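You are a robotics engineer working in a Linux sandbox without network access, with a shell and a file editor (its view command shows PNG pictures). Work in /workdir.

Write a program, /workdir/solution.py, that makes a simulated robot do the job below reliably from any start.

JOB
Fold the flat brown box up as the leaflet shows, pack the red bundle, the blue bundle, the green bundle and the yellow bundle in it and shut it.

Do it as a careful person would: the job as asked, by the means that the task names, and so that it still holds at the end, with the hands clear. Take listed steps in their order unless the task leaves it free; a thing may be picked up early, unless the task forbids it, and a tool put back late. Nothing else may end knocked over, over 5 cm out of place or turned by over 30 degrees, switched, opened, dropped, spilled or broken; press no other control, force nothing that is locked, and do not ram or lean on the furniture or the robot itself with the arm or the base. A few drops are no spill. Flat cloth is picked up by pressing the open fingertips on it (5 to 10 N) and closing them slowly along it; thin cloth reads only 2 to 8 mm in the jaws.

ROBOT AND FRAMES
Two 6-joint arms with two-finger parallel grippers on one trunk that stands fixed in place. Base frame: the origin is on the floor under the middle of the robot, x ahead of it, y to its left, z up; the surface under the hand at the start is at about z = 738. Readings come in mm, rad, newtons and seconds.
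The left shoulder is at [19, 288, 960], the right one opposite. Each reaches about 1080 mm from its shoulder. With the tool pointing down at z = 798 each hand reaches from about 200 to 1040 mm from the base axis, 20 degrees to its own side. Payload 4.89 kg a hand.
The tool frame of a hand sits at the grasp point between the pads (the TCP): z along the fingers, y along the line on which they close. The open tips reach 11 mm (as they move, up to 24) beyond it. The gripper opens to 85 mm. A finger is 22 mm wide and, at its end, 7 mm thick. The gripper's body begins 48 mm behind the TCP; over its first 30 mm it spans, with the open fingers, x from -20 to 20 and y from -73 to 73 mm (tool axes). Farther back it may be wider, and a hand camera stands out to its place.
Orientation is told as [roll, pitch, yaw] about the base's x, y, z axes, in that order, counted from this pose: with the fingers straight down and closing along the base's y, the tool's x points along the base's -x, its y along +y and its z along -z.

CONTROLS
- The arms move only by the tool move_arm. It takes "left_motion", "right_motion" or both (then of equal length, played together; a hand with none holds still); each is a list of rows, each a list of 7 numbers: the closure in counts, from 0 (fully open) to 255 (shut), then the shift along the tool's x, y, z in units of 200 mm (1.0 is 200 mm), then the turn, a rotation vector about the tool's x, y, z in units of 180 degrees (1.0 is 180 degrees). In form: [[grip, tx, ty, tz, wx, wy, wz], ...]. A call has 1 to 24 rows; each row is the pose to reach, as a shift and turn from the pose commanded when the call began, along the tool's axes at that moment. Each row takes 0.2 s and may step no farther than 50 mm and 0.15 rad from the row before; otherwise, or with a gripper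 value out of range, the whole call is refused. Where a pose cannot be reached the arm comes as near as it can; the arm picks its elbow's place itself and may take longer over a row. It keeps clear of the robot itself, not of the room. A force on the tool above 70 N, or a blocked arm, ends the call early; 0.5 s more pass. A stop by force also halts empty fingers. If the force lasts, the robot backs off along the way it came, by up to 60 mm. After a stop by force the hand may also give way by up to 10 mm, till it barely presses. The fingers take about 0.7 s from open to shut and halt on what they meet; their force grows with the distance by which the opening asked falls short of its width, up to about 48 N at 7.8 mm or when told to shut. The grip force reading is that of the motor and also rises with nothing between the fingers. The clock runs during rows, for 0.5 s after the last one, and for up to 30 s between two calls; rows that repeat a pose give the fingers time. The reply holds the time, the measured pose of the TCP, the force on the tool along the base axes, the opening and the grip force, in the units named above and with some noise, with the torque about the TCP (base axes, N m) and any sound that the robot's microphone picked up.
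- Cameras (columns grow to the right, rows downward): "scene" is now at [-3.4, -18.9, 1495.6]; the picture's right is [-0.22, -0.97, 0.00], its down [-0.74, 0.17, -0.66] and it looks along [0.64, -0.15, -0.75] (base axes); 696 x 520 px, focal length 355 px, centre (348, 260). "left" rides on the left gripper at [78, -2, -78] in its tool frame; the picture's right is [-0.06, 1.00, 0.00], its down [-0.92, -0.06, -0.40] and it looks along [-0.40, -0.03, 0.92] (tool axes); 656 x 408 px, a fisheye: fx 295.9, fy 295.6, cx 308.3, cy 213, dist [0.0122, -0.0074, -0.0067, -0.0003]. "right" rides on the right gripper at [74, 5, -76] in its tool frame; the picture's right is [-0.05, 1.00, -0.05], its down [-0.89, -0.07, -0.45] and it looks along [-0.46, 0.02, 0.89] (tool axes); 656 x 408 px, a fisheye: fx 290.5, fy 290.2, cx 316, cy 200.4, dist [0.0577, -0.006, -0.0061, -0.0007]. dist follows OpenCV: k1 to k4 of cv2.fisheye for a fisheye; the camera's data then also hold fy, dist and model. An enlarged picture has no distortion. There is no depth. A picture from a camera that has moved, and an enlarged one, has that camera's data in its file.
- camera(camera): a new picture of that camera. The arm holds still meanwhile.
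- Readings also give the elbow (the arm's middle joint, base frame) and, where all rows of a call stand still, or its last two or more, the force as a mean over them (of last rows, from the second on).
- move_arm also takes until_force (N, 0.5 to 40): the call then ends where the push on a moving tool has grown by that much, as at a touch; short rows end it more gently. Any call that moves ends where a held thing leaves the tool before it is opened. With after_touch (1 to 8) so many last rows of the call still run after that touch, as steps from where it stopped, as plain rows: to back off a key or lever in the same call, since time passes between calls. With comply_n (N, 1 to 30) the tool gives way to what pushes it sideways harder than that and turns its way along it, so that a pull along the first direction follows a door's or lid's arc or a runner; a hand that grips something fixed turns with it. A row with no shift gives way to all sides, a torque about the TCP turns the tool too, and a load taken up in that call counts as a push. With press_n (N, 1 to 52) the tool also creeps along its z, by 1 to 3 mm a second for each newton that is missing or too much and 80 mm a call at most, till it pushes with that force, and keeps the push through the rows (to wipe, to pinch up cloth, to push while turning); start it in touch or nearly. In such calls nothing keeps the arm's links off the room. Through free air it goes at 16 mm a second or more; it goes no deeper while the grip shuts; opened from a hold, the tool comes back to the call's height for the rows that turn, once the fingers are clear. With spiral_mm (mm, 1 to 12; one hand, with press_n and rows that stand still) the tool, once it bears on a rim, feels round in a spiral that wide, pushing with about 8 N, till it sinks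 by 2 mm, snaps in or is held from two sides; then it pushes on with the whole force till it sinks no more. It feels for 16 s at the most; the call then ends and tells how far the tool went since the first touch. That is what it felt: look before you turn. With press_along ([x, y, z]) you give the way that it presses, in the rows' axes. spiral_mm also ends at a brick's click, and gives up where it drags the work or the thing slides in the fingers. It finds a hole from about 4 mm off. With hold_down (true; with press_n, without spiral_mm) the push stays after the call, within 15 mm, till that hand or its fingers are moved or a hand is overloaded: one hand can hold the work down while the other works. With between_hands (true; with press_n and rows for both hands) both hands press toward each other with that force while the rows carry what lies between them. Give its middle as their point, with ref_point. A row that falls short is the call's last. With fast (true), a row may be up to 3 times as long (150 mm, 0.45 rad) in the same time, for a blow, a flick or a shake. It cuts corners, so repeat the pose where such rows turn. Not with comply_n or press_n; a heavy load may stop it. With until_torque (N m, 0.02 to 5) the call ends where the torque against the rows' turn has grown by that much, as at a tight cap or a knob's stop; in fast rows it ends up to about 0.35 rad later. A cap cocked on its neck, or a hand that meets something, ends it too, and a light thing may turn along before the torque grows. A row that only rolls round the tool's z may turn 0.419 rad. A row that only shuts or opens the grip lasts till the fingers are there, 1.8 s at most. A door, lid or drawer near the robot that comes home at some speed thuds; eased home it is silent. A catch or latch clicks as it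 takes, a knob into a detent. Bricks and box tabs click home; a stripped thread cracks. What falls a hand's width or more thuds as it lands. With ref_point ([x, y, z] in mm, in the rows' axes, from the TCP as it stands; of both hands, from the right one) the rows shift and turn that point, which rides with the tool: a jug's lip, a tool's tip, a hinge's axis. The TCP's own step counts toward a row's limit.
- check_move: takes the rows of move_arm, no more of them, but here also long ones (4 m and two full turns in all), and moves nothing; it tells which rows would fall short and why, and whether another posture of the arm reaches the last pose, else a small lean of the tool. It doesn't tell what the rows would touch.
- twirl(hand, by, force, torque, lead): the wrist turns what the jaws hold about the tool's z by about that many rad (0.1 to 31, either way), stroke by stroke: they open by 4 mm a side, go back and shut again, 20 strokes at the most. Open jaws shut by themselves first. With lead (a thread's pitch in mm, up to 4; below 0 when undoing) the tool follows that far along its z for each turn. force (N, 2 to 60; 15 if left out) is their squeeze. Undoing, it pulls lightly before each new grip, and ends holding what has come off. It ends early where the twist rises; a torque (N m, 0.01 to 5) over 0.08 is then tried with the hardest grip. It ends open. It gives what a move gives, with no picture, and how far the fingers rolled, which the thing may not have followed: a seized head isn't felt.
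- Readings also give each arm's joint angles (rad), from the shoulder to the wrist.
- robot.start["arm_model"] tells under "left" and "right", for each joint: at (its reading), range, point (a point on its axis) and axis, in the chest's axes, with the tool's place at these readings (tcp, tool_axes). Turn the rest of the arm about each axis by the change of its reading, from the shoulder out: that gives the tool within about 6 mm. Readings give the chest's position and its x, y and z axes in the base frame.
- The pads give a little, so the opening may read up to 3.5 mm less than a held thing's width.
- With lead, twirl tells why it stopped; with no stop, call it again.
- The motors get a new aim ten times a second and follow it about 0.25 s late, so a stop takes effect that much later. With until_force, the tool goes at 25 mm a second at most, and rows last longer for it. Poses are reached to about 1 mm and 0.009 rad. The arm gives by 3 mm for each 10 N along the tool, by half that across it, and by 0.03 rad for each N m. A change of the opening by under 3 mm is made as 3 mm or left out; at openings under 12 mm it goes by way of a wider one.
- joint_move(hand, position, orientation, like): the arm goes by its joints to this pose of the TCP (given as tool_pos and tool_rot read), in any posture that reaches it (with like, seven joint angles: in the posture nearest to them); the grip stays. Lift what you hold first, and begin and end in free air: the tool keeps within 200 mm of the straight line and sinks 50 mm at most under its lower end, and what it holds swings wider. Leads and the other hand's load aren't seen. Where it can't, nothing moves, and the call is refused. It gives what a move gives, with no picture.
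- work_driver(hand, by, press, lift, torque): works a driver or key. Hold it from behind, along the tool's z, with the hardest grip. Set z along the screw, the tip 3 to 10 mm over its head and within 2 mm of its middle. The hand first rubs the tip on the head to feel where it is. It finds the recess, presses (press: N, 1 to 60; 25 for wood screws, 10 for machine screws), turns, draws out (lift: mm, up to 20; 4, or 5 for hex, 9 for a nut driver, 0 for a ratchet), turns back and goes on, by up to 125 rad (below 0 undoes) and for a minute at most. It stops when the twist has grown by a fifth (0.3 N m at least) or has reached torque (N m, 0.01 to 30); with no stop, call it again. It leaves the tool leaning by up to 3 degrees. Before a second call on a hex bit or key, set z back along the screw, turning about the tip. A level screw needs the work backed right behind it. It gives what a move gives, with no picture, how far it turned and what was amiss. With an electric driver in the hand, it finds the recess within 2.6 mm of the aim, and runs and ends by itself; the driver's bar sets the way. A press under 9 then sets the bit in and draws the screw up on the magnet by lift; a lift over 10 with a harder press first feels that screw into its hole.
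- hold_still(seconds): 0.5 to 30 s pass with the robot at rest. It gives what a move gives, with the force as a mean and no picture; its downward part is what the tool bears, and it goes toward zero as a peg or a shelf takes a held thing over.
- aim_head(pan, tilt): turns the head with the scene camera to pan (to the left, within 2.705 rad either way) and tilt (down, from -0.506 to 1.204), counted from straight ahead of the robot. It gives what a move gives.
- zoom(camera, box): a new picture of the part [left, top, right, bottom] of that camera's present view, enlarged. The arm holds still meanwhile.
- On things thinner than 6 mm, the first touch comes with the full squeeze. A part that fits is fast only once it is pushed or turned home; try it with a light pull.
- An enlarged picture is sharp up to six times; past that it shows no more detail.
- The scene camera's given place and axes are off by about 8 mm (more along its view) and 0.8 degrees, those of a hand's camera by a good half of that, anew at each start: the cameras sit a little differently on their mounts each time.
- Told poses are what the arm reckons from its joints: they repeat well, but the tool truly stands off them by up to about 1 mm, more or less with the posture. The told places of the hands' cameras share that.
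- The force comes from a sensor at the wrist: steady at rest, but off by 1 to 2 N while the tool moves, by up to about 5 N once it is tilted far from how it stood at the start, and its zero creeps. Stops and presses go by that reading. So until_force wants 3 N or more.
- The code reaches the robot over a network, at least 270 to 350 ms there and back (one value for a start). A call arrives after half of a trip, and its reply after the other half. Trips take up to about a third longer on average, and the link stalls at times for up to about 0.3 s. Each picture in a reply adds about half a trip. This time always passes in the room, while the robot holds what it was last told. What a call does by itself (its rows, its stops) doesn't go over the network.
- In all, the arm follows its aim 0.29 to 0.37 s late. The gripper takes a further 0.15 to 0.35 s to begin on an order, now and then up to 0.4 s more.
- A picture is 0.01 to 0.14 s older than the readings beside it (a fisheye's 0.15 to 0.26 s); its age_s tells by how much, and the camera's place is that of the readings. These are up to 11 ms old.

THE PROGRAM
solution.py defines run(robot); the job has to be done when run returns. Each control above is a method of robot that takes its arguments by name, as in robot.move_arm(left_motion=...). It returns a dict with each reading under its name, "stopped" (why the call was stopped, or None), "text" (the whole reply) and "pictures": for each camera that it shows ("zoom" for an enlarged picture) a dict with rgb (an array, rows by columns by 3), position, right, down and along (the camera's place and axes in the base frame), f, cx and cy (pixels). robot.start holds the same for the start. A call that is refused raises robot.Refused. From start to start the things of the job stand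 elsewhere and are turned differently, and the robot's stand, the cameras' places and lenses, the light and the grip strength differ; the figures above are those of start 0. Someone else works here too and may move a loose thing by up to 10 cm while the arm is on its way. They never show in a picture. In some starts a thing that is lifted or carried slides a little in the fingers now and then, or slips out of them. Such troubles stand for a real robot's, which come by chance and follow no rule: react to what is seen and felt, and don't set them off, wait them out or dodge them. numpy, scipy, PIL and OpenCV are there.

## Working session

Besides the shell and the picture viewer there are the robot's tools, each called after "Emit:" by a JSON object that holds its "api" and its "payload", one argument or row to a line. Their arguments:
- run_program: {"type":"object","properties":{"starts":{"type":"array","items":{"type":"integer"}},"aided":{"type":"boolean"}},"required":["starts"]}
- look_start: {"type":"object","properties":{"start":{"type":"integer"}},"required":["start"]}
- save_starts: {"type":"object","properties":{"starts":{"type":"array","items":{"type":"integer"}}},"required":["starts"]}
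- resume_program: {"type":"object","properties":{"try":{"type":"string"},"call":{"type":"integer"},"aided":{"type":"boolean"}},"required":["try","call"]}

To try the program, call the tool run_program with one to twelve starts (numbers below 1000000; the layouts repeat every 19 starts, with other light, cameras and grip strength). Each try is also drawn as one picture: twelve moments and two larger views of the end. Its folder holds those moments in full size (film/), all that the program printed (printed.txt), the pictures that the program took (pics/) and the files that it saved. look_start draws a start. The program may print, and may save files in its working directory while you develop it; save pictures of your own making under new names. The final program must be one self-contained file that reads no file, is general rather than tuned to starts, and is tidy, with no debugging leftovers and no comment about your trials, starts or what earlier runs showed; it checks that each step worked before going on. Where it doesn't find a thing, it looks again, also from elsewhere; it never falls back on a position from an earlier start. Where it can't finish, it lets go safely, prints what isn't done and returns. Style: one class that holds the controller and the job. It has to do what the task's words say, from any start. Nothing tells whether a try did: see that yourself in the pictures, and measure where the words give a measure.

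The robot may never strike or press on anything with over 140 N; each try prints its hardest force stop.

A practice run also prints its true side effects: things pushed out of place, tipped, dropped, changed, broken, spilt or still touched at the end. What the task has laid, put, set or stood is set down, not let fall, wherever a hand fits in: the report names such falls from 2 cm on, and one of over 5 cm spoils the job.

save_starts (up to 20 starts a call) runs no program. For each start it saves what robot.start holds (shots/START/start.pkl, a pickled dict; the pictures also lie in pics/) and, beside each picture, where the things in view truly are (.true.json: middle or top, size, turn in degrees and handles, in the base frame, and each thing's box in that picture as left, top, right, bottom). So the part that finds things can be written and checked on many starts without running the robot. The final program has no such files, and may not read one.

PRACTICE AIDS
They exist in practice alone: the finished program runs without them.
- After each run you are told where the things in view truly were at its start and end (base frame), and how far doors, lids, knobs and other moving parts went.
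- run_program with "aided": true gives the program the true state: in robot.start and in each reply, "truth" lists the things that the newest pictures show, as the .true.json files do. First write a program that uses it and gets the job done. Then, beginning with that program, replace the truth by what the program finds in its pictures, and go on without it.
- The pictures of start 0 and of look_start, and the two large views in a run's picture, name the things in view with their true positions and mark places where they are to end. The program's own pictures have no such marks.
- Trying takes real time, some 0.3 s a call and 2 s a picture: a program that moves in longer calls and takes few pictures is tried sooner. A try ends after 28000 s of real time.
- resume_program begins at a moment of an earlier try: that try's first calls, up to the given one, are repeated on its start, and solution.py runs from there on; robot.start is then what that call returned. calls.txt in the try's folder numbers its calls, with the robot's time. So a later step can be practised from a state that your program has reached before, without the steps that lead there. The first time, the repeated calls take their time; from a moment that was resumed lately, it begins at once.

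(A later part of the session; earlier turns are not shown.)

```bash
cd /workdir && cat mk.sh build.py ed.py lg.sh sum.py && wc -l src/*.py
```

```text
#!/bin/bash
# mk.sh [fromstage [state.pkl ...]]
cd /workdir; F=${1:-lay_ready}; shift
cat > exp/auto.py <<X
def main(s):
    N=['lay_ready','fold_sides','fold_ears','fold_front','fold_back','fold_wings','raise_lid','pack','shut_lid','is_shut']
    for n in N[N.index('$F'):]: s.stage(n)
X
python3 build.py exp/auto.py "$@"
"""build.py exp/NAME.py [state.pkl ...] -> dev solution.py ; build.py final -> final solution.py"""
import sys,glob
src=''.join(open(f).read() for f in sorted(glob.glob('/workdir/src/*.py'))).rstrip()+'\n'
if sys.argv[1]!='final':
    src+=open('/workdir/dev.py').read()+'STATES='+repr([open(f,'rb').read().hex() for f in sys.argv[2:]])+'\n'+open(sys.argv[1]).read()
compile(src,'solution.py','exec'); open('/workdir/solution.py','w').write(src)
import glob
def sub(old,new,count=1):
    hits=[f for f in glob.glob('/workdir/src/*.py') if old in open(f).read()]
    assert len(hits)==1,(len(hits),old)
    s=open(hits[0]).read(); assert count==0 or s.count(old)==count,(s.count(old),old)
    open(hits[0],'w').write(s.replace(old,new))
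def span(start,end,new):
    "replace from start up to (not including) end; end None = end of file"
    hits=[f for f in glob.glob('/workdir/src/*.py') if start in open(f).read()]
    assert len(hits)==1,(len(hits),start)
    s=open(hits[0]).read(); a=s.index(start); b=len(s) if end is None else s.index(end,a+1)
    open(hits[0],'w').write(s[:a]+new+s[b:])
#!/bin/bash
# lg.sh run start from to
cd /workdir; sed -n "/^== $3/,/^== $4/p" runs/$1_start$2/log.txt | sed 's/-0\([,)]\)/0\1/g; s/ *$//; s/>>stopped in row [0-9]* (.* hand): the held thing left.*/LEFT/' | awk '{b=""; for(i=1;i<=NF;i++) if($i~/^box\(/){split($i,a,/[(,)]/); if($1~/^[0-9]/ && (a[2]-x)^2+(a[3]-y)^2<1.3 && (a[5]-w)^2<0.3 && $i!~/t/) $i=""; else {x=a[2];y=a[3];w=a[5]}}; $1=$1; print}' | cut -c1-${5:-200}
import sys,glob,re
for d in sorted(glob.glob(f'/workdir/runs/{sys.argv[1]}_start*'),key=lambda d:int(d.split('start')[1])):
    L=open(d+'/log.txt').read().split('\n'); o=[]; F=0; st=None; n0=0
    for l in L:
        m=re.match(r'== (\w+) call (\d+)|(END) call (\d+)',l)
        if m:
            n=int(m[2] or m[4])
            if st: o.append(f'{st[-4:]}{n-n0}/{F}')
            st=m[1]; n0=n; F=0
        for f in re.findall(r'F\(([^)]*)\)',l): F=max(F,round(sum(float(x)**2 for x in f.split(','))**.5))
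    e=[l for l in L if 'Failed:' in l or 'Error' in l or 'Refused' in l or l.startswith('  ->')]
    x=[l.split()[0]+':'+l.split('>>')[1][:60] for l in L if '>>' in l and 'held thing left' not in l and 'heard: click' not in l]
    print(d.split('start')[1],' '.join(o),*[a[-70:].strip() for a in e],*x[:3])
   71 src/a_head.py
  135 src/b_control.py
  187 src/c_vision.py
   80 src/d_job.py
  211 src/e_fold.py
  130 src/f_pack.py
   36 src/g_run.py
  850 total
```

```bash
cd /workdir && cat src/a_head.py src/b_control.py
```

```text
"""Folds a flat mailer box, packs four bundles in it and shuts it.

Places are given in the box frame: the origin is on the table under the middle of the box's floor,
x points away from the robot, y toward the lid and z up. Lengths are in mm, angles in degrees.
"""
import re
from functools import partial

import cv2
import numpy as np
from scipy.optimize import least_squares
from scipy.spatial.transform import Rotation

X, Y, Z = np.eye(3)
FINGERS_DOWN = np.diag([-1.0, 1.0, -1.0])
HANDS = ("left", "right")
# Each sleeve's hue, that hue's spread, and the least chroma that sets it off from the card.
HUES = {"red": (355, 17, 0.14), "blue": (228, 22, 0.1), "green": (138, 35, 0.1), "yellow": (55, 17, 0.22)}
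# The x at which each bundle is lowered into the box, and the x to which it is then slid.
PLACES = {"red": (55, 63), "blue": (11, 19), "green": (-32, -14), "yellow": (-62, -61)}
JAW_SPAN, PAD = 85.3, 6.5
STIFFNESS = 2.2

CARD = 3.0
HALF_WIDTH, HALF_DEPTH, WALL = 96.5, 81.5, 43.2
WALL_TOP, INNER_WALL = 6.9, 41.0
LID, HALF_LID, LIP = 152.8, 92.0, 35.0
FRONT = -78.0
BUNDLE = 26.0
FLAP_BEND = 102
FROM_EDGE = 104.0

# Edges of the half with x > 0, each with the card on its left.
EDGES = {
    "front": [[(0, -172.5), (33, -172.5)], [(38, -175.5), (68, -175.5)],
              [(73, -172.5), (91, -172.5), (93.2, -138)]],
    "sides": [[(101, -134), (127.5, -134), (137.5, -114), (137.5, -81)], [(139.7, -76), (139.7, 76)],
              [(137.5, 81), (137.5, 108.3), (127.5, 128.6), (106, 128.6)]],
    "slots": [[(35, -77.4), (35, -72.3), (71, -72.3), (71, -77.4), (35, -77.4)]],
    "wings": [[(106, 137.5), (116, 149), (127, 170.5), (127, 258), (95, 270)]],
    "flap": [[(87, 279), (75, 312.7), (0, 312.7)]],
    "back": [[(96.5, 86), (96.5, 122)]],
    "lid": [[(93.5, 135), (93.5, 275)]],
    "tray": [[(0, -83), (96, -83)], [(98, -78), (98, 78)]],
}
OUTLINE = ("front", "sides", "wings", "flap")
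FLAT = (*OUTLINE, "slots")


def vec(*values):
    return np.array(values, float)


def turn(axis, degrees):
    return Rotation.from_rotvec(np.radians(degrees) * axis).as_matrix()


def cos(degrees):
    return np.cos(np.radians(degrees))


def sin(degrees):
    return np.sin(np.radians(degrees))


class BoxPacker:
    """The controller and the job."""

    class Failed(Exception):
        """A step did not work."""

    def __init__(self, robot):
        self.robot = robot
        self.reading = dict(robot.start)
        self.goal = {hand: (*self.pose(hand), self.closure(self.width(hand))) for hand in HANDS}
        self.mounts = {camera: np.zeros(6) for camera in (*HANDS, "scene")}
        self.centre, self.yaw, self.axes = vec(600, 0, 738), 0.0, np.eye(3)
        self.corner, self.table_yaw = None, None
        self.bundles = {}
        self.clicks = 0

    # ------------------------------------------------------------------ arms

    def call(self, control, **arguments):
        reply = getattr(self.robot, control)(**arguments)
        self.reading.update(reply)
        self.clicks += sum(line.count("click") for line in reply["text"].splitlines() if "heard" in line)
        return reply

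    def wait(self, seconds):
        self.call("hold_still", seconds=seconds)

    def pose(self, hand):
        angles = self.reading[hand + "_tool_rot"]
        return vec(*self.reading[hand + "_tool_pos"]), Rotation.from_euler("xyz", angles).as_matrix() @ FINGERS_DOWN

    def width(self, hand):
        return self.reading[hand + "_gripper_width"]

    def force(self, hand):
        return vec(*self.reading[hand + "_force"]) @ self.axes

    def tips(self, hand):
        place, axes = self.pose(hand)
        return self.local(place + axes[:, 2] * self.finger_reach(self.width(hand)))

    @staticmethod
    def closure(width):
        return float(np.clip(255 * (1 - width / JAW_SPAN), 0, 255))

    @staticmethod
    def finger_reach(width):
        """How far the tips stand beyond the TCP; they swing on links as they open."""
        return np.sqrt(57.15 ** 2 - (width / 2 - 6.2) ** 2) - 32.81

    def aim(self, point, yaw, width=0, lean=0, roll=0, offset=(0, 0, 0), squeeze=0):
        """The pose that puts the place at this offset from the tips' middle on a point of the box frame.

        At yaw 0 the fingers close along y. Lean tips the hand toward -y, roll toward +x.
        """
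        tilt = turn(X, lean) @ turn(Y, roll)
        axes = self.axes @ tilt @ turn(Z, yaw) @ FINGERS_DOWN
        place = self.world(point - tilt @ offset) - axes[:, 2] * self.finger_reach(width)
        return place, axes, self.closure(width - squeeze)

    def path(self, hand, poses, step):
        """The way through these poses, cut into steps that a row may take."""
        steps = [self.goal[hand]]
        for place, axes, grip in poses:
            start, start_axes, _ = steps[-1]
            spin = Rotation.from_matrix(start_axes.T @ axes).as_rotvec(degrees=True)
            count = int(np.ceil(max(np.linalg.norm(place - start) / step, np.linalg.norm(spin) / 8, 1)))
            steps += [(start + (place - start) * k / count, start_axes @ turn(spin, k / count), grip)
                      for k in range(1, count + 1)]
        return steps[1:]

    def rows(self, hand, steps):
        start, start_axes, _ = self.goal[hand]
        return [[grip, *((place - start) @ start_axes / 200).tolist(),
                 *(Rotation.from_matrix(start_axes.T @ axes).as_rotvec() / np.pi).tolist()]
                for place, axes, grip in steps]

    def move(self, poses, step=40, **options):
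        """Moves one hand or both through their poses. Returns whether a touch that was asked for ended it."""
        paths = {hand: self.path(hand, poses[hand], step) for hand in poses}
        length = max(map(len, paths.values()))
        done = slips = 0
        while done < length:
            parts = {hand: (path + path[-1:] * length)[done:min(done + 24, length)] for hand, path in paths.items()}
            motions = {hand + "_motion": self.rows(hand, part) for hand, part in parts.items()}
            stopped = self.call("move_arm", **motions, **options)["stopped"]
            for hand, part in parts.items():
                self.goal[hand] = part[-1]
                if stopped or "press_n" in options:
                    self.take_pose(hand)
            if not stopped:
                done += 24
            elif "left the tool" in stopped and slips < 12:
                slips += 1
                done += max(0, int(re.search(r"\d+", stopped).group()) - 2)
            elif "as much as was asked" in stopped:
                return True
            else:
                raise self.Failed(stopped)
        return False

    def go(self, hand, poses, step=40, **options):
        return self.move({hand: poses}, step, **options)

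    def take_pose(self, hand):
        self.goal[hand] = (*self.pose(hand), self.goal[hand][2])

    def travel(self, **poses):
        """A move that ends in free air, where the reading tells the pose that is commanded."""
        self.move({hand: way + way[-1:] for hand, way in poses.items()})
        for hand, way in poses.items():
            self.take_pose(hand)
            if np.linalg.norm(self.goal[hand][0] - way[-1][0]) > 30:
                raise self.Failed(f"the {hand} hand cannot get to its place")

    def shifted(self, hand, shift, width=None):
        place, axes, grip = self.goal[hand]
        return place + self.axes @ shift, axes, grip if width is None else self.closure(width)

    def lift(self, hand, height=90):
        self.travel(**{hand: [self.shifted(hand, height * Z)]})

    def hold(self, hand, y, force=52, above=6):
        """Pins the card to the table, with the hand leaning away from the other one."""
        side = 1 if hand == "left" else -1
        spot = [self.aim((0, y, z), 90 * side, 40, -40 * side) for z in (110, 9 + above, 0)]
        self.travel(**{hand: spot[:1]})
        self.go(hand, spot[1:2], 20)
        if not self.go(hand, spot[2:], 3, until_force=4):
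            raise self.Failed("the card is not under the hand")
        down = -Z @ self.goal[hand][1]
        self.go(hand, [self.goal[hand]] * 6, press_n=force, hold_down=True, press_along=down.tolist())

    def park(self):
        """Takes both hands up, out of the head's view of the table."""
        ways = {}
        for hand, y in (("left", 330), ("right", -290)):
            place, axes, grip = self.goal[hand]
            ways[hand] = [(vec(*place[:2], max(place[2], 1050)), axes, grip), (vec(490, y, 1150), FINGERS_DOWN, 0.0)]
        self.travel(**ways)
```

```bash
cd /workdir && cat src/e_fold.py
```

```text
    # ------------------------------------------------------------------ folding

    def pry(self, hand, hinge, out, length, yaw, push, top):
        """Breaks a crease: the backs of the shut fingers press on the panel's edge and carry it up."""
        def at(reach, height):
            return self.aim(hinge + reach * out + height * Z, yaw, offset=-PAD * out)

        self.travel(**{hand: [at(length + 7, 70), at(length + 7, 9)]})
        idle = self.force(hand)
        sink = 2 if out[0] < 0 else 5
        self.go(hand, [at(length + 7, -sink)] * 2 + [at(length + 2, -sink)], 5)
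        depth = 0
        for _ in range(4):
            lack = push - (self.force(hand) - idle) @ out
            if lack > 2.5:
                depth += lack / STIFFNESS if depth == 0 else min(lack / STIFFNESS + 1, 3)
                self.go(hand, [at(length - depth, -sink)] * 3, 4)
        angles = np.linspace(0, top, 7)
        self.go(hand, [at(length * cos(a) - depth * min(1, 1.2 - a / 90), (length - 1) * sin(a) - sink) for a in angles], 9)
        self.wait(2)
        lifted = (self.force(hand) - idle) @ out > 3
        self.go(hand, [at(length * cos(top), length * sin(top)), at(length + 8, length * sin(top) - 3)], 7)
        return lifted

    def look_at_lid(self, x, parts):
        self.travel(left=[self.shifted("left", max(85 - self.tips("left")[2], 0) * Z), self.aim((x, 215, 125), -90)])
        return self.track(parts, ["left"])

    def fold_over(self, hinge, out, length, top):
        """Bends a lifted panel past upright with the left hand, so that it springs back to upright."""
        width = length + 13

        def at(angle, radius, rise=0):
            up = radius * sin(angle) + CARD / 2 * (1 - cos(angle)) + rise
            point = hinge + out * (radius * cos(angle) + CARD / 2 * sin(angle)) + up * Z
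            return self.aim(point, -90, width, roll=4 * out[0], offset=out * width / 2)

        self.go("left", [at(0, length + 7, 85)] * 3)
        idle = self.force("left")
        self.go("left", [at(0, length + 7, 2.5)], 20)
        way = [at(0, length - 5, 2.5), at(30, length - 3, -length / 4)]
        way += [at(a, length - 1, -length / 4) for a in (45, 60, 75)]
        way += [at(a, length - 8) for a in (*range(90, top, 15), top, top)]
        self.go("left", way, 8)
        self.wait(7)
        bent = np.linalg.norm(self.force("left") - idle) > 2
        way = [at(a, length - 8) for a in range(top - 20, 90, -20)]
        self.go("left", way + [at(75, length - 3, -6), at(65, length, -8)], 14)
        return bent

    def fold_up(self, hinge, length, top, view, parts):
        """Folds a side wall or a wing, following the box by the edges of these parts."""
        out = np.sign(hinge[0]) * X
        for push in (25, 30, 34, 34) if out[0] > 0 else (16, 22, 28):
            self.look_at_lid(view, parts)
            if self.pry("left", hinge, out, length, -90, push, 55):
                self.look_at_lid(view, parts)
                if self.fold_over(hinge + 37 * Y, out, length, top):
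                    return
        raise self.Failed("a panel does not fold up")

    def fold_sides(self):
        self.hold("right", -5)
        for side in (1, -1):
            self.fold_up(vec(HALF_WIDTH * side, -2, 0), WALL, 159, 50 * side, ("wings", "flap"))

    def fold_ear(self, hand, side, end):
        """Sweeps an ear inward round the end of its side wall, with the fingers astride that wall."""
        def at(x, y, z=22, width=42):
            return self.aim((side * (x + width / 2), end * y, z), -90, width)

        self.travel(**{hand: [at(100, 115, 80, 0), at(150, 130, 70, 0), at(150, 130, 20, 0)]})
        self.go(hand, [at(140, 116, 20, 0), at(128, 115, 20, 0), at(100, 114, 20), at(80, 108), at(73, 96), at(73, 88)], 10)
        self.go(hand, [at(73, 66), at(73, 60, width=28)] + [at(76, 48, width=24)] * 3, 10)
        self.go(hand, [at(68, 60, 24), at(65, 75, 35), at(65, 80, 70), at(60, 110, 80)], 12)

    def set_upright(self, side):
        def at(x, z):
            return self.aim((side * (x - 21), -50, z), -90, 42)

        self.go("right", [at(116, 62), at(116, 30), at(100, 30), at(94, 30), at(94, 30), at(110, 30), at(110, 70)], 15)
        self.go("right", [self.aim((80 * side, -110, 80), -90, 42)])

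    def fold_ears(self):
        self.look_at_lid(-50, ("wings", "flap"))
        for side in (-1, 1):
            self.fold_ear("left", side, 1)
        self.lift("right")
        self.travel(left=[self.aim((40, 130, 130), -90, 40), self.aim((20, 130, 130), 0, 40),
                          self.aim((0, 100, 130), 90, 40, -40)],
                    right=[self.aim((0, -170, 120), -90)])
        self.hold("left", 25)
        self.track(("front", "slots"))
        for side in (-1, 1):
            self.fold_ear("right", side, -1)
            self.set_upright(side)

    def fold_front(self):
        """Raises the front wall, rolls the inner wall over the ears and presses its tabs into the slots."""
        def way(angle):
            return vec(0, -cos(angle), sin(angle))

        def on_inner(angle, bend, radius):
            return (vec(0, -HALF_DEPTH, CARD / 2) + WALL * way(angle) + WALL_TOP * way(angle + bend - min(30, bend / 2))
                    + (radius - WALL_TOP) * way(angle + bend) + CARD / 2 * way(angle + bend - 90))

        def lower(point, lean, width=34):
            return self.aim(point, 0, width, lean, offset=-width / 2 * Y)

        def upper(point, lean):
            return self.aim(point, 0, 34, lean, offset=(17 + PAD) * Y)

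        go = partial(self.go, "right")
        self.travel(right=[self.aim((80, -130, 80), -90), self.aim((0, -180, 80), 0)])
        for push in (18, 24, 30, 32):
            self.track(("front", "slots"), ["left"])
            if self.pry("right", -(HALF_DEPTH + WALL) * Y, -Y, WALL_TOP + INNER_WALL, 0, push, 45):
                break
        else:
            raise self.Failed("the inner wall does not come off the table")
        self.travel(right=[lower((0, -200, 40), 15), lower((0, -190, 20), 30)])
        self.track(("slots",), ["left"])
        go([lower(point, 30) for point in ((0, -182, 8), (0, -175, 5.5), (0, -168, 6), on_inner(0, 35, 38))], 6)
        go([lower(on_inner(angle, bend, 38), 30) for angle, bend in ((8, 42), (20, 46))], 6)
        go([lower(on_inner(angle, bend, 38), 30) for angle, bend in ((35, 49), (50, 51))], 6)
        go([lower(on_inner(angle, bend, 38), 30) for angle, bend in ((70, 53), (88, 55))], 6)
        self.wait(4)
        go([lower(point, 30) for point in ((0, -85, 85), (0, -110, 95), (0, -150, 90))]
           + [upper((0, -150, 90), 35), upper((0, -152, 58), 35)], 15)
        go([upper(on_inner(40, 15, 39), 35), upper(on_inner(60, 30, 39), 35), upper(on_inner(85, 45, 38), 35),
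            upper(on_inner(88, 65, 38), 30)], 8)
        go([upper(on_inner(88, 90, 39), 20), lower((0, -85, 31), 5)], 5)
        go([lower((0, -84, 26), 0, 30)] + [lower((0, -84, 26), 0, 19)] * 4, 3)
        go([lower((0, -84, 26), 0, 29)] * 3)
        for height in (9, 8, 10, 9):
            go([lower((0, -84, height), 0, 29)] * 3, 3)
            for rise, width in ((1, 22), (2.5, 16)):
                go([lower((0, -83.5, height + rise), 0, width)] * 3)
            go([self.aim((0, FRONT, height + 4), 0)] * 4)
            if self.width("right") < 11:
                break
        go([self.aim((0, FRONT, 9), 0)] * 2, 3)
        go([self.aim((0, FRONT, 9), 0, 16)] * 4)
        go([self.aim((0, FRONT, 14), 0, 30)] * 2 + [self.aim((0, FRONT, 70), 0, 30)], 25)
        self.travel(right=[self.aim((0, FRONT, 70), 0)] * 3 + [self.aim((0, FRONT, 54), 0)])
        go([self.aim((0, FRONT, 37), 0)] * 2, 3)
        go([self.aim((0, FRONT, 70), 0)])
        if self.clicks < 2:
            raise self.Failed("the inner wall's tabs did not click into their slots")

    def fold_back(self):
        """Creases the back wall and the lid's flap. The right hand tips the box so that the left can take the flap."""
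        front_foot, back_foot = vec(0, -HALF_DEPTH - CARD / 2, 0), vec(0, HALF_DEPTH, CARD / 2)

        def tipped(point, tilt):
            return front_foot + turn(X, tilt) @ (point - front_foot)

        def at_wall(tilt, width=0, height=22):
            return self.aim(tipped(vec(-45, FRONT, height), tilt), 0, width, tilt)

        def at_flap(tilt, back, slope, width=0, radius=11):
            """The slope is the flap's against the table. The lid's crease gives way along with the back wall's."""
            crease = back_foot + turn(X, back) @ (WALL * Y) + turn(X, 1.44 * back) @ (LID * Y)
            return self.aim(tipped(crease, tilt) + turn(X, slope) @ vec(45, radius, 0), 0, width, slope - 90)

        def check_hold():
            if self.width("left") < 1.5 or self.width("right") < 6:
                raise self.Failed("the flap and the front wall are not in the hands")

        self.lift("left")
        self.travel(left=[self.aim((0, 200, 200), 90, 40, -40), at_flap(30, 0, 30, 60, 90)], right=[at_wall(0, 30, 70)])
        self.go("right", [at_wall(0, 30)] * 2 + [at_wall(0)] * 4, 15)
        self.go("right", [at_wall(tilt) for tilt in range(3, 31, 3)])
        self.go("left", [at_flap(30, 0, 30, 60, 13)] * 2 + [at_flap(30, 0, 30)] * 5, 15)
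        check_hold()
        angles = [(max(30 - 0.7 * back, 0), back) for back in np.linspace(0, 86, 24)]
        self.move({"left": [at_flap(tilt, back, min(tilt + 1.44 * back, 95)) for tilt, back in angles],
                   "right": [at_wall(tilt) for tilt, back in angles]})
        self.go("left", [at_flap(0, back, FLAP_BEND - back / 12) for back in np.linspace(86, 0, 24)])
        self.wait(7)
        check_hold()
        self.go("left", [at_flap(0, 5, 68)] + [at_flap(0, 5, 68, 30, 14)] * 4 + [at_flap(0, 5, 68, 30, 80)], 15)
        self.go("right", [at_wall(0, 40)] * 4 + [at_wall(0, 40, 130)], 20)

    def fold_wings(self):
        self.travel(left=[self.aim((60, 300, 150), 0), self.aim((120, 280, 130), -90)],
                    right=[self.aim((0, -60, 140), -90, 40), self.aim((0, 0, 140), -90, 40, 40)])
        self.hold("right", 168, above=40)
        for side in (-1, 1):
            self.fold_up(vec(HALF_LID * side, 183, 0), LIP, 170, 50, ("wings", "back"))
        self.lift("left", 60)

    def raise_lid(self):
        """Lifts the lid by a wing and bends the back wall upright, so that it stays half raised."""
        foot = vec(0, HALF_DEPTH, CARD / 2)

        def at(angle, width, above=0):
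            point = foot + turn(X, angle) @ (vec(1.5 - HALF_LID, 225, 16 + above) - foot)
            return self.aim(point, 90, width, angle - 50, 3)

        self.travel(left=[self.aim((40, 290, 130), -90, 30), self.aim((0, 300, 140), 0, 30),
                          self.aim((-40, 300, 130), 90, 30, -25), at(0, 30, 60), at(0, 30)])
        self.go("left", [at(0, 0)] * 4)
        self.lift("right", 120)
        self.hold("right", 15, 25, above=30)
        self.go("left", [at(angle, 0) for angle in range(6, 91, 6)])
        self.wait(4)
        self.go("left", [at(angle, 0) for angle in range(84, 53, -6)] + [at(54, 30)] * 4 + [at(54, 30, 50)])
        self.travel(left=[self.aim((-60, 170, 260), 90, 30), self.aim((0, 300, 260), 90, 40, -40)])
        self.lift("right", 120)
```

```bash
cd /workdir && cat src/c_vision.py src/d_job.py
```

```text
    # ------------------------------------------------------------------ pictures

    def picture(self, camera):
        shot = self.call("camera", camera=camera)["pictures"][camera]
        return self.prepare(shot, camera)

    def close_up(self, wide, points):
        """An enlarged picture from the head that takes these points in."""
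        pixels = np.clip(self.project(wide, points), 0, wide["warmth"].shape[::-1])
        box = [int(value) for value in (*pixels.min(axis=0), *pixels.max(axis=0))]
        return self.prepare(self.call("zoom", camera="scene", box=box)["pictures"]["zoom"], "scene")

    @staticmethod
    def prepare(shot, camera):
        """Adds the picture's warmth, log(red / blue): it tells card from table in any shade."""
        smooth = cv2.GaussianBlur(np.asarray(shot["rgb"], np.float32), (0, 0), 0.8) + 6
        return dict(shot, camera=camera, smooth=smooth, warmth=np.log(smooth[..., 0] / smooth[..., 2]),
                    axes=np.array([shot["right"], shot["down"], shot["along"]], float).T)

    def eye(self, shot, mount=None):
        """Place and axes of the camera, with its mounting error taken out."""
        mount = self.mounts[shot["camera"]] if mount is None else mount
        axes = shot["axes"]
        return vec(*shot["position"]) + axes @ mount[:3], axes @ turn(mount[3:], 1)

    def project(self, shot, points, mount=None):
        place, axes = self.eye(shot, mount)
        rays = (points - place) @ axes
        if shot.get("model") == "fisheye":
            radius = np.hypot(rays[..., 0], rays[..., 1]) + 1e-9
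            angle = np.minimum(np.arctan2(radius, rays[..., 2]), 1.45)
            scale = angle * np.polyval([*shot["dist"][::-1], 1], angle ** 2) / radius
        else:
            scale = 1 / np.maximum(rays[..., 2], 1)
        focal = vec(shot["f"], shot.get("fy", shot["f"]))
        return rays[..., :2] * scale[..., None] * focal + (shot["cx"], shot["cy"])

    @staticmethod
    def sample(image, pixels):
        """The image at these pixels; NaN outside it."""
        pixels = pixels.astype(np.float32)
        return cv2.remap(image, pixels[..., 0], pixels[..., 1], cv2.INTER_LINEAR, borderValue=(np.nan,) * 3)

    @staticmethod
    def grid(middle, half_x, half_y, pitch):
        xs, ys = (pitch * np.arange(-(half // pitch), half // pitch + 1) for half in (half_x, half_y))
        return middle + xs[:, None, None] * X + ys[None, :, None] * Y

    # ------------------------------------------------------------------ finding the box

    def rim(self, shot, parts, pitch):
        """Points along the named edges as the camera sees them against the table, and their normals."""
        points, normals = [], []
        for part in parts:
            height = WALL + CARD / 2 if part == "tray" else CARD
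            for line in EDGES[part]:
                corners = [vec(x, y, height) for x, y in line]
                for start, end in zip(corners, corners[1:]):
                    length = np.linalg.norm(end - start)
                    count = round(length / pitch)
                    points += [start + (end - start) * (k + 0.5) / count for k in range(count)]
                    normals += [np.cross(end - start, Z) / length] * count
        points, normals = (np.vstack([half, half * vec(-1, 1, 1)]) for half in (points, normals))
        points[:, 2] *= np.sum((points - self.local(self.eye(shot)[0])) * normals, axis=1) > 0
        return points, normals

    def search_box(self, shot, parts, reach, swing, pitch):
        """Tries the outline at places and yaws round the present guess; returns the share that fits."""
        points, normals = self.rim(shot, parts, 20)
        centres = self.grid(self.centre, *reach, pitch).reshape(-1, 1, 3)
        best = (-1,)
        for yaw in self.yaw + np.arange(-swing, swing + 1, 3):
            inside, outside = (
                self.sample(shot["warmth"], self.project(shot, centres + (points + k * normals) @ turn(Z, yaw).T))
                for k in (-pitch, pitch))
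            step = np.nan_to_num(inside - outside)
            fit = np.mean(np.clip(step / 0.15, 0, 1) * (step < 0.9), axis=1)
            best = max(best, (fit.max(), yaw, fit.argmax()))
        self.place_box(centres[best[2], 0], best[1])
        return best[0]

    def find_edges(self, shot, parts, reach):
        """Looks for the card's rim within reach of where it is expected."""
        points, normals = self.rim(shot, parts, 4)
        pixels = self.project(shot, self.world(points))
        along = self.project(shot, self.world(points + np.cross(Z, normals))) - pixels
        across = along[:, ::-1] * (1, -1) / np.linalg.norm(along, axis=1)[:, None]
        scale = np.sum((self.project(shot, self.world(points + normals)) - pixels) * across, axis=1)
        across *= np.sign(scale)[:, None]
        offsets = np.arange(-40, 40.1, 0.5)
        lines = pixels[:, None] + offsets[None, :, None] * across[:, None]
        warmth = self.sample(shot["warmth"], lines)
        light = self.sample(shot["smooth"], lines)[..., 1]
        step = np.nan_to_num(np.roll(warmth, 3, axis=1) - np.roll(warmth, -3, axis=1))
        darkest = np.maximum(0.6 * np.roll(light, 6, axis=1), 0.33 * np.percentile(shot["smooth"][..., 1], 80))
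        on_table = np.roll(light, -6, axis=1) > darkest
        near = np.abs(offsets) <= np.clip(reach * np.abs(scale), 2, 36)[:, None]
        peak = np.clip((step * (on_table & near & (step < 0.9))).argmax(axis=1), 1, len(offsets) - 2)
        before, top, after = (step[np.arange(len(points)), peak + k] for k in (-1, 0, 1))
        good = (top > 0.1) & (top >= before) & (top > after) & (peak > 1)
        shift = offsets[peak] + 0.25 * (after - before) / np.maximum(2 * top - before - after, 1e-6)
        return points[good], (pixels + shift[:, None] * across)[good], across[good]

    def fit_box(self, shots, parts, reaches=(7, 4, 2), calibrate=()):
        """Fits the box's place, and the mounts of the named cameras, to the edges in the pictures.

        Returns for each picture how many edge points agree.
        """
        guess = vec(*self.centre[:2], self.yaw)

        def misses(values):
            mounts = dict(zip(calibrate, values[3:].reshape(-1, 6)))
            centre, axes = vec(*values[:2], self.centre[2]), turn(Z, values[2])
            return [np.sum((self.project(shot, centre + points @ axes.T, mounts.get(shot["camera"])) - pixels)
                           * across, axis=1) for shot, (points, pixels, across) in zip(shots, seen)]

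        def cost(values):
            doubts = values[3:].reshape(-1, 6) / (4, 4, 7, 0.4, 0.4, 0.4)
            return np.concatenate([(values[:3] - guess) / (5, 5, 1), doubts.ravel(), *misses(values)])

        values = np.concatenate([guess, *(self.mounts[camera] for camera in calibrate)])
        for reach in reaches:
            seen = [self.find_edges(shot, parts, reach) for shot in shots]
            values = least_squares(cost, values, loss="cauchy", f_scale=reach / 2, x_scale="jac").x
            self.place_box(vec(*values[:2], self.centre[2]), values[2])
            self.mounts.update(zip(calibrate, values[3:].reshape(-1, 6)))
        return [int(np.sum(np.abs(miss) < 2)) for miss in misses(values)]

    def track(self, parts, hands=HANDS):
        """Follows the small shifts of the box while it is worked on."""
        return sum(self.fit_box([self.picture(hand) for hand in hands], parts))

    def place_box(self, centre, yaw):
        self.centre, self.yaw, self.axes = centre, yaw, turn(Z, yaw)

    def world(self, points):
        return self.centre + np.asarray(points, float) @ self.axes.T

    def local(self, points):
        return (points - self.centre) @ self.axes

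    # ------------------------------------------------------------------ finding the table and the bundles

    def table_colour(self, shot):
        """The colour of the bright, pale part of what lies round the box."""
        colours = self.sample(shot["smooth"], self.project(shot, self.world(self.grid(-200 * Y, 220, 420, 10))))
        colours = colours[np.isfinite(colours[..., 0])]
        blue = colours[:, 2]
        return np.median(colours[blue >= np.percentile(blue, 70)], axis=0)

    def find_table(self, shot):
        """The corner of the table's near edge and right end, and the table's yaw."""
        ratio = shot["smooth"] / self.table_colour(shot)
        tint = np.log(ratio.max(axis=2) / ratio.min(axis=2))
        likeness = np.minimum(ratio[..., 1], 1) * np.exp(-(tint / 0.3) ** 2)
        cells = self.grid(vec(0, 0, 0), 400, 1000, 4)
        best = (-1,)
        for yaw in np.arange(-30, 30.1, 0.5):
            top = self.sample(likeness, self.project(shot, self.centre + cells @ turn(Z, yaw).T))
            rise = np.nansum(top[4:100] - top[:96], axis=1)
            row = int(rise.argmax()) + 2
            strip = top[row + 5:row + 120]
            column = int(np.nansum(strip[:, 4:180] - strip[:, :176], axis=0).argmax()) + 2
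            best = max(best, (rise.max(), yaw, row, column))
        return self.centre + turn(Z, best[1]) @ cells[best[2:]], best[1]

    def find_bundles(self, shot):
        """Middle and heading of each bundle on the table. Its sleeve is a coloured frame round a pale label."""
        pitch = 1.5
        cells = self.corner + self.grid(vec(295, 480, BUNDLE), 290, 475, pitch) @ turn(Z, self.table_yaw).T
        top = self.sample(shot["smooth"], self.project(shot, cells)) / self.table_colour(shot)
        hue, saturation, value = cv2.split(cv2.cvtColor(np.nan_to_num(top), cv2.COLOR_RGB2HSV))
        found = {}
        for colour, (middle, spread, least) in HUES.items():
            chroma = saturation * value * (np.abs((hue - middle + 180) % 360 - 180) < spread) * (saturation > 0.38)
            mask = np.uint8(chroma > np.clip(0.45 * cv2.medianBlur(chroma, 3).max(), least, 0.35))
            for operation, size in ((cv2.MORPH_CLOSE, 27), (cv2.MORPH_OPEN, 7)):
                mask = cv2.morphologyEx(mask, operation, cv2.getStructuringElement(cv2.MORPH_ELLIPSE, (size, size)))
            best = 0
            for outline in cv2.findContours(mask, cv2.RETR_EXTERNAL, cv2.CHAIN_APPROX_SIMPLE)[0]:
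                patch = cv2.fillConvexPoly(0 * mask, cv2.convexHull(outline), 1) > 0
                centre, sides, angle = cv2.minAreaRect(cells[patch, :2].astype(np.float32))
                likeness = (np.percentile(chroma[patch], 85) - least) * (0.2 + np.mean(saturation[patch] < 0.3))
                if 36 < max(sides) < 95 and 14 < min(sides) < 60 and likeness > best:
                    best, found[colour] = likeness, (vec(*centre, self.centre[2]), angle + 90 * (sides[0] < sides[1]))
        return found

    # ------------------------------------------------------------------ laying the flat box ready

    def survey(self):
        """Finds the flat box, the table and the bundles with the head's camera."""
        self.park()
        for pan in (-0.1, -0.4, 0.25):
            self.call("aim_head", pan=pan, tilt=0.9)
            wide = self.picture("scene")
            self.place_box(vec(580, 0, self.centre[2]), 0.0)
            if self.search_box(wide, OUTLINE, (260, 450), 90, 8) > 0.45:
                self.fit_box([wide], OUTLINE, (12, 6, 3))
                self.corner, self.table_yaw = self.find_table(wide)
                self.survey_bundles(wide)
                return
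        raise self.Failed("the flat box is not to be seen")

    def survey_bundles(self, wide):
        area = self.grid(vec(300, 400, 0), 330, 430, 10).reshape(-1, 3)
        self.bundles = self.find_bundles(self.close_up(wide, self.corner + area @ turn(Z, self.table_yaw).T))

    def work_place(self):
        """A place along the table's near edge, clear of the leaflet behind and of the bundles beside it."""
        axes = turn(Z, self.table_yaw)
        along = max((self.centre - self.corner) @ axes[:, 1], 560)
        for middle, heading in self.bundles.values():
            for end in (-55, 55):
                x, y, _ = (middle + end * turn(Z, heading)[:, 0] - self.corner) @ axes
                if x < FROM_EDGE + 200:
                    along = max(along, y + (225 if x < FROM_EDGE + 115 else 170))
        return self.corner + axes @ (FROM_EDGE, along, 0)

    def slide(self, centre, yaw):
        """Slides the flat box there, caged between the shut fingertips in two opposite notches of its outline."""
        def cage(gap, height):
            return {"left": self.aim((121.7 + 1.5 * gap, 135.6 + 0.7 * gap, height), 0),
                    "right": self.aim((-105 - gap, -141 - gap, height), 0)}

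        def both(*cages):
            return {hand: [poses[hand] for poses in cages] for hand in HANDS}

        self.travel(**both(cage(6, 110), cage(6, 14)))
        self.move(both(cage(6, -0.5), cage(6, -0.5), cage(0, -0.5)), 5)
        way = []
        for place, heading in zip(np.linspace(self.centre, centre, 12), np.linspace(self.yaw, yaw, 12)):
            self.place_box(place, heading)
            way.append(cage(0, -0.5))
        self.move(both(*way), 8)
        self.travel(**both(cage(3, 0), cage(3, 0), cage(3, 100)))

    def calibrate(self):
        """Looks at the flat box from several sides to learn where it lies and how the hand cameras sit."""
        def views(hand, *spots):
            for spot in spots:
                self.travel(**{hand: [self.aim(*spot)]})
                yield self.picture(hand)

        self.mounts.update({hand: np.zeros(6) for hand in HANDS})
        corner, skew, expected = self.local(self.corner), self.table_yaw - self.yaw, self.centre
        self.go("left", [self.aim((0, 170, 280), 0)])
        shots = list(views("left", ((0, 170, 170), -90), ((0, 190, 130), 0), ((0, 0, 130), 0)))
        self.go("left", [self.aim((0, 0, 28), 0)], 20)
        self.go("left", [self.aim((0, 0, -20), 0)], 3, until_force=4)
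        self.centre = self.centre + (self.tips("left")[2] - CARD) * Z
        self.travel(left=[self.aim((0, 0, 100), 0), self.aim((0, 330, 220), -90)])
        self.go("right", [self.aim((0, -130, 280), 0)])
        shots += views("right", ((0, -130, 130), 0), ((0, 90, 130), 0), ((0, -20, 100), -90, 40, 40))
        self.search_box(shots[0], OUTLINE, (40, 40), 3, 5)
        agreed = self.fit_box(shots, FLAT, (12, 6, 3, 2), HANDS)
        self.corner, self.table_yaw = self.world(corner), self.yaw + skew
        return min(agreed) > 60 and np.linalg.norm(self.local(expected)[:2]) < 35

    def lay_ready(self):
        """Brings the flat box to the table's edge, with its near side hanging over."""
        for _ in range(4):
            self.survey()
            if self.calibrate():
                self.slide(self.work_place(), self.table_yaw)
                if self.look_at_lid(0, OUTLINE) > 90:
                    return
        raise self.Failed("the flat box does not come to lie where it can be folded")
```

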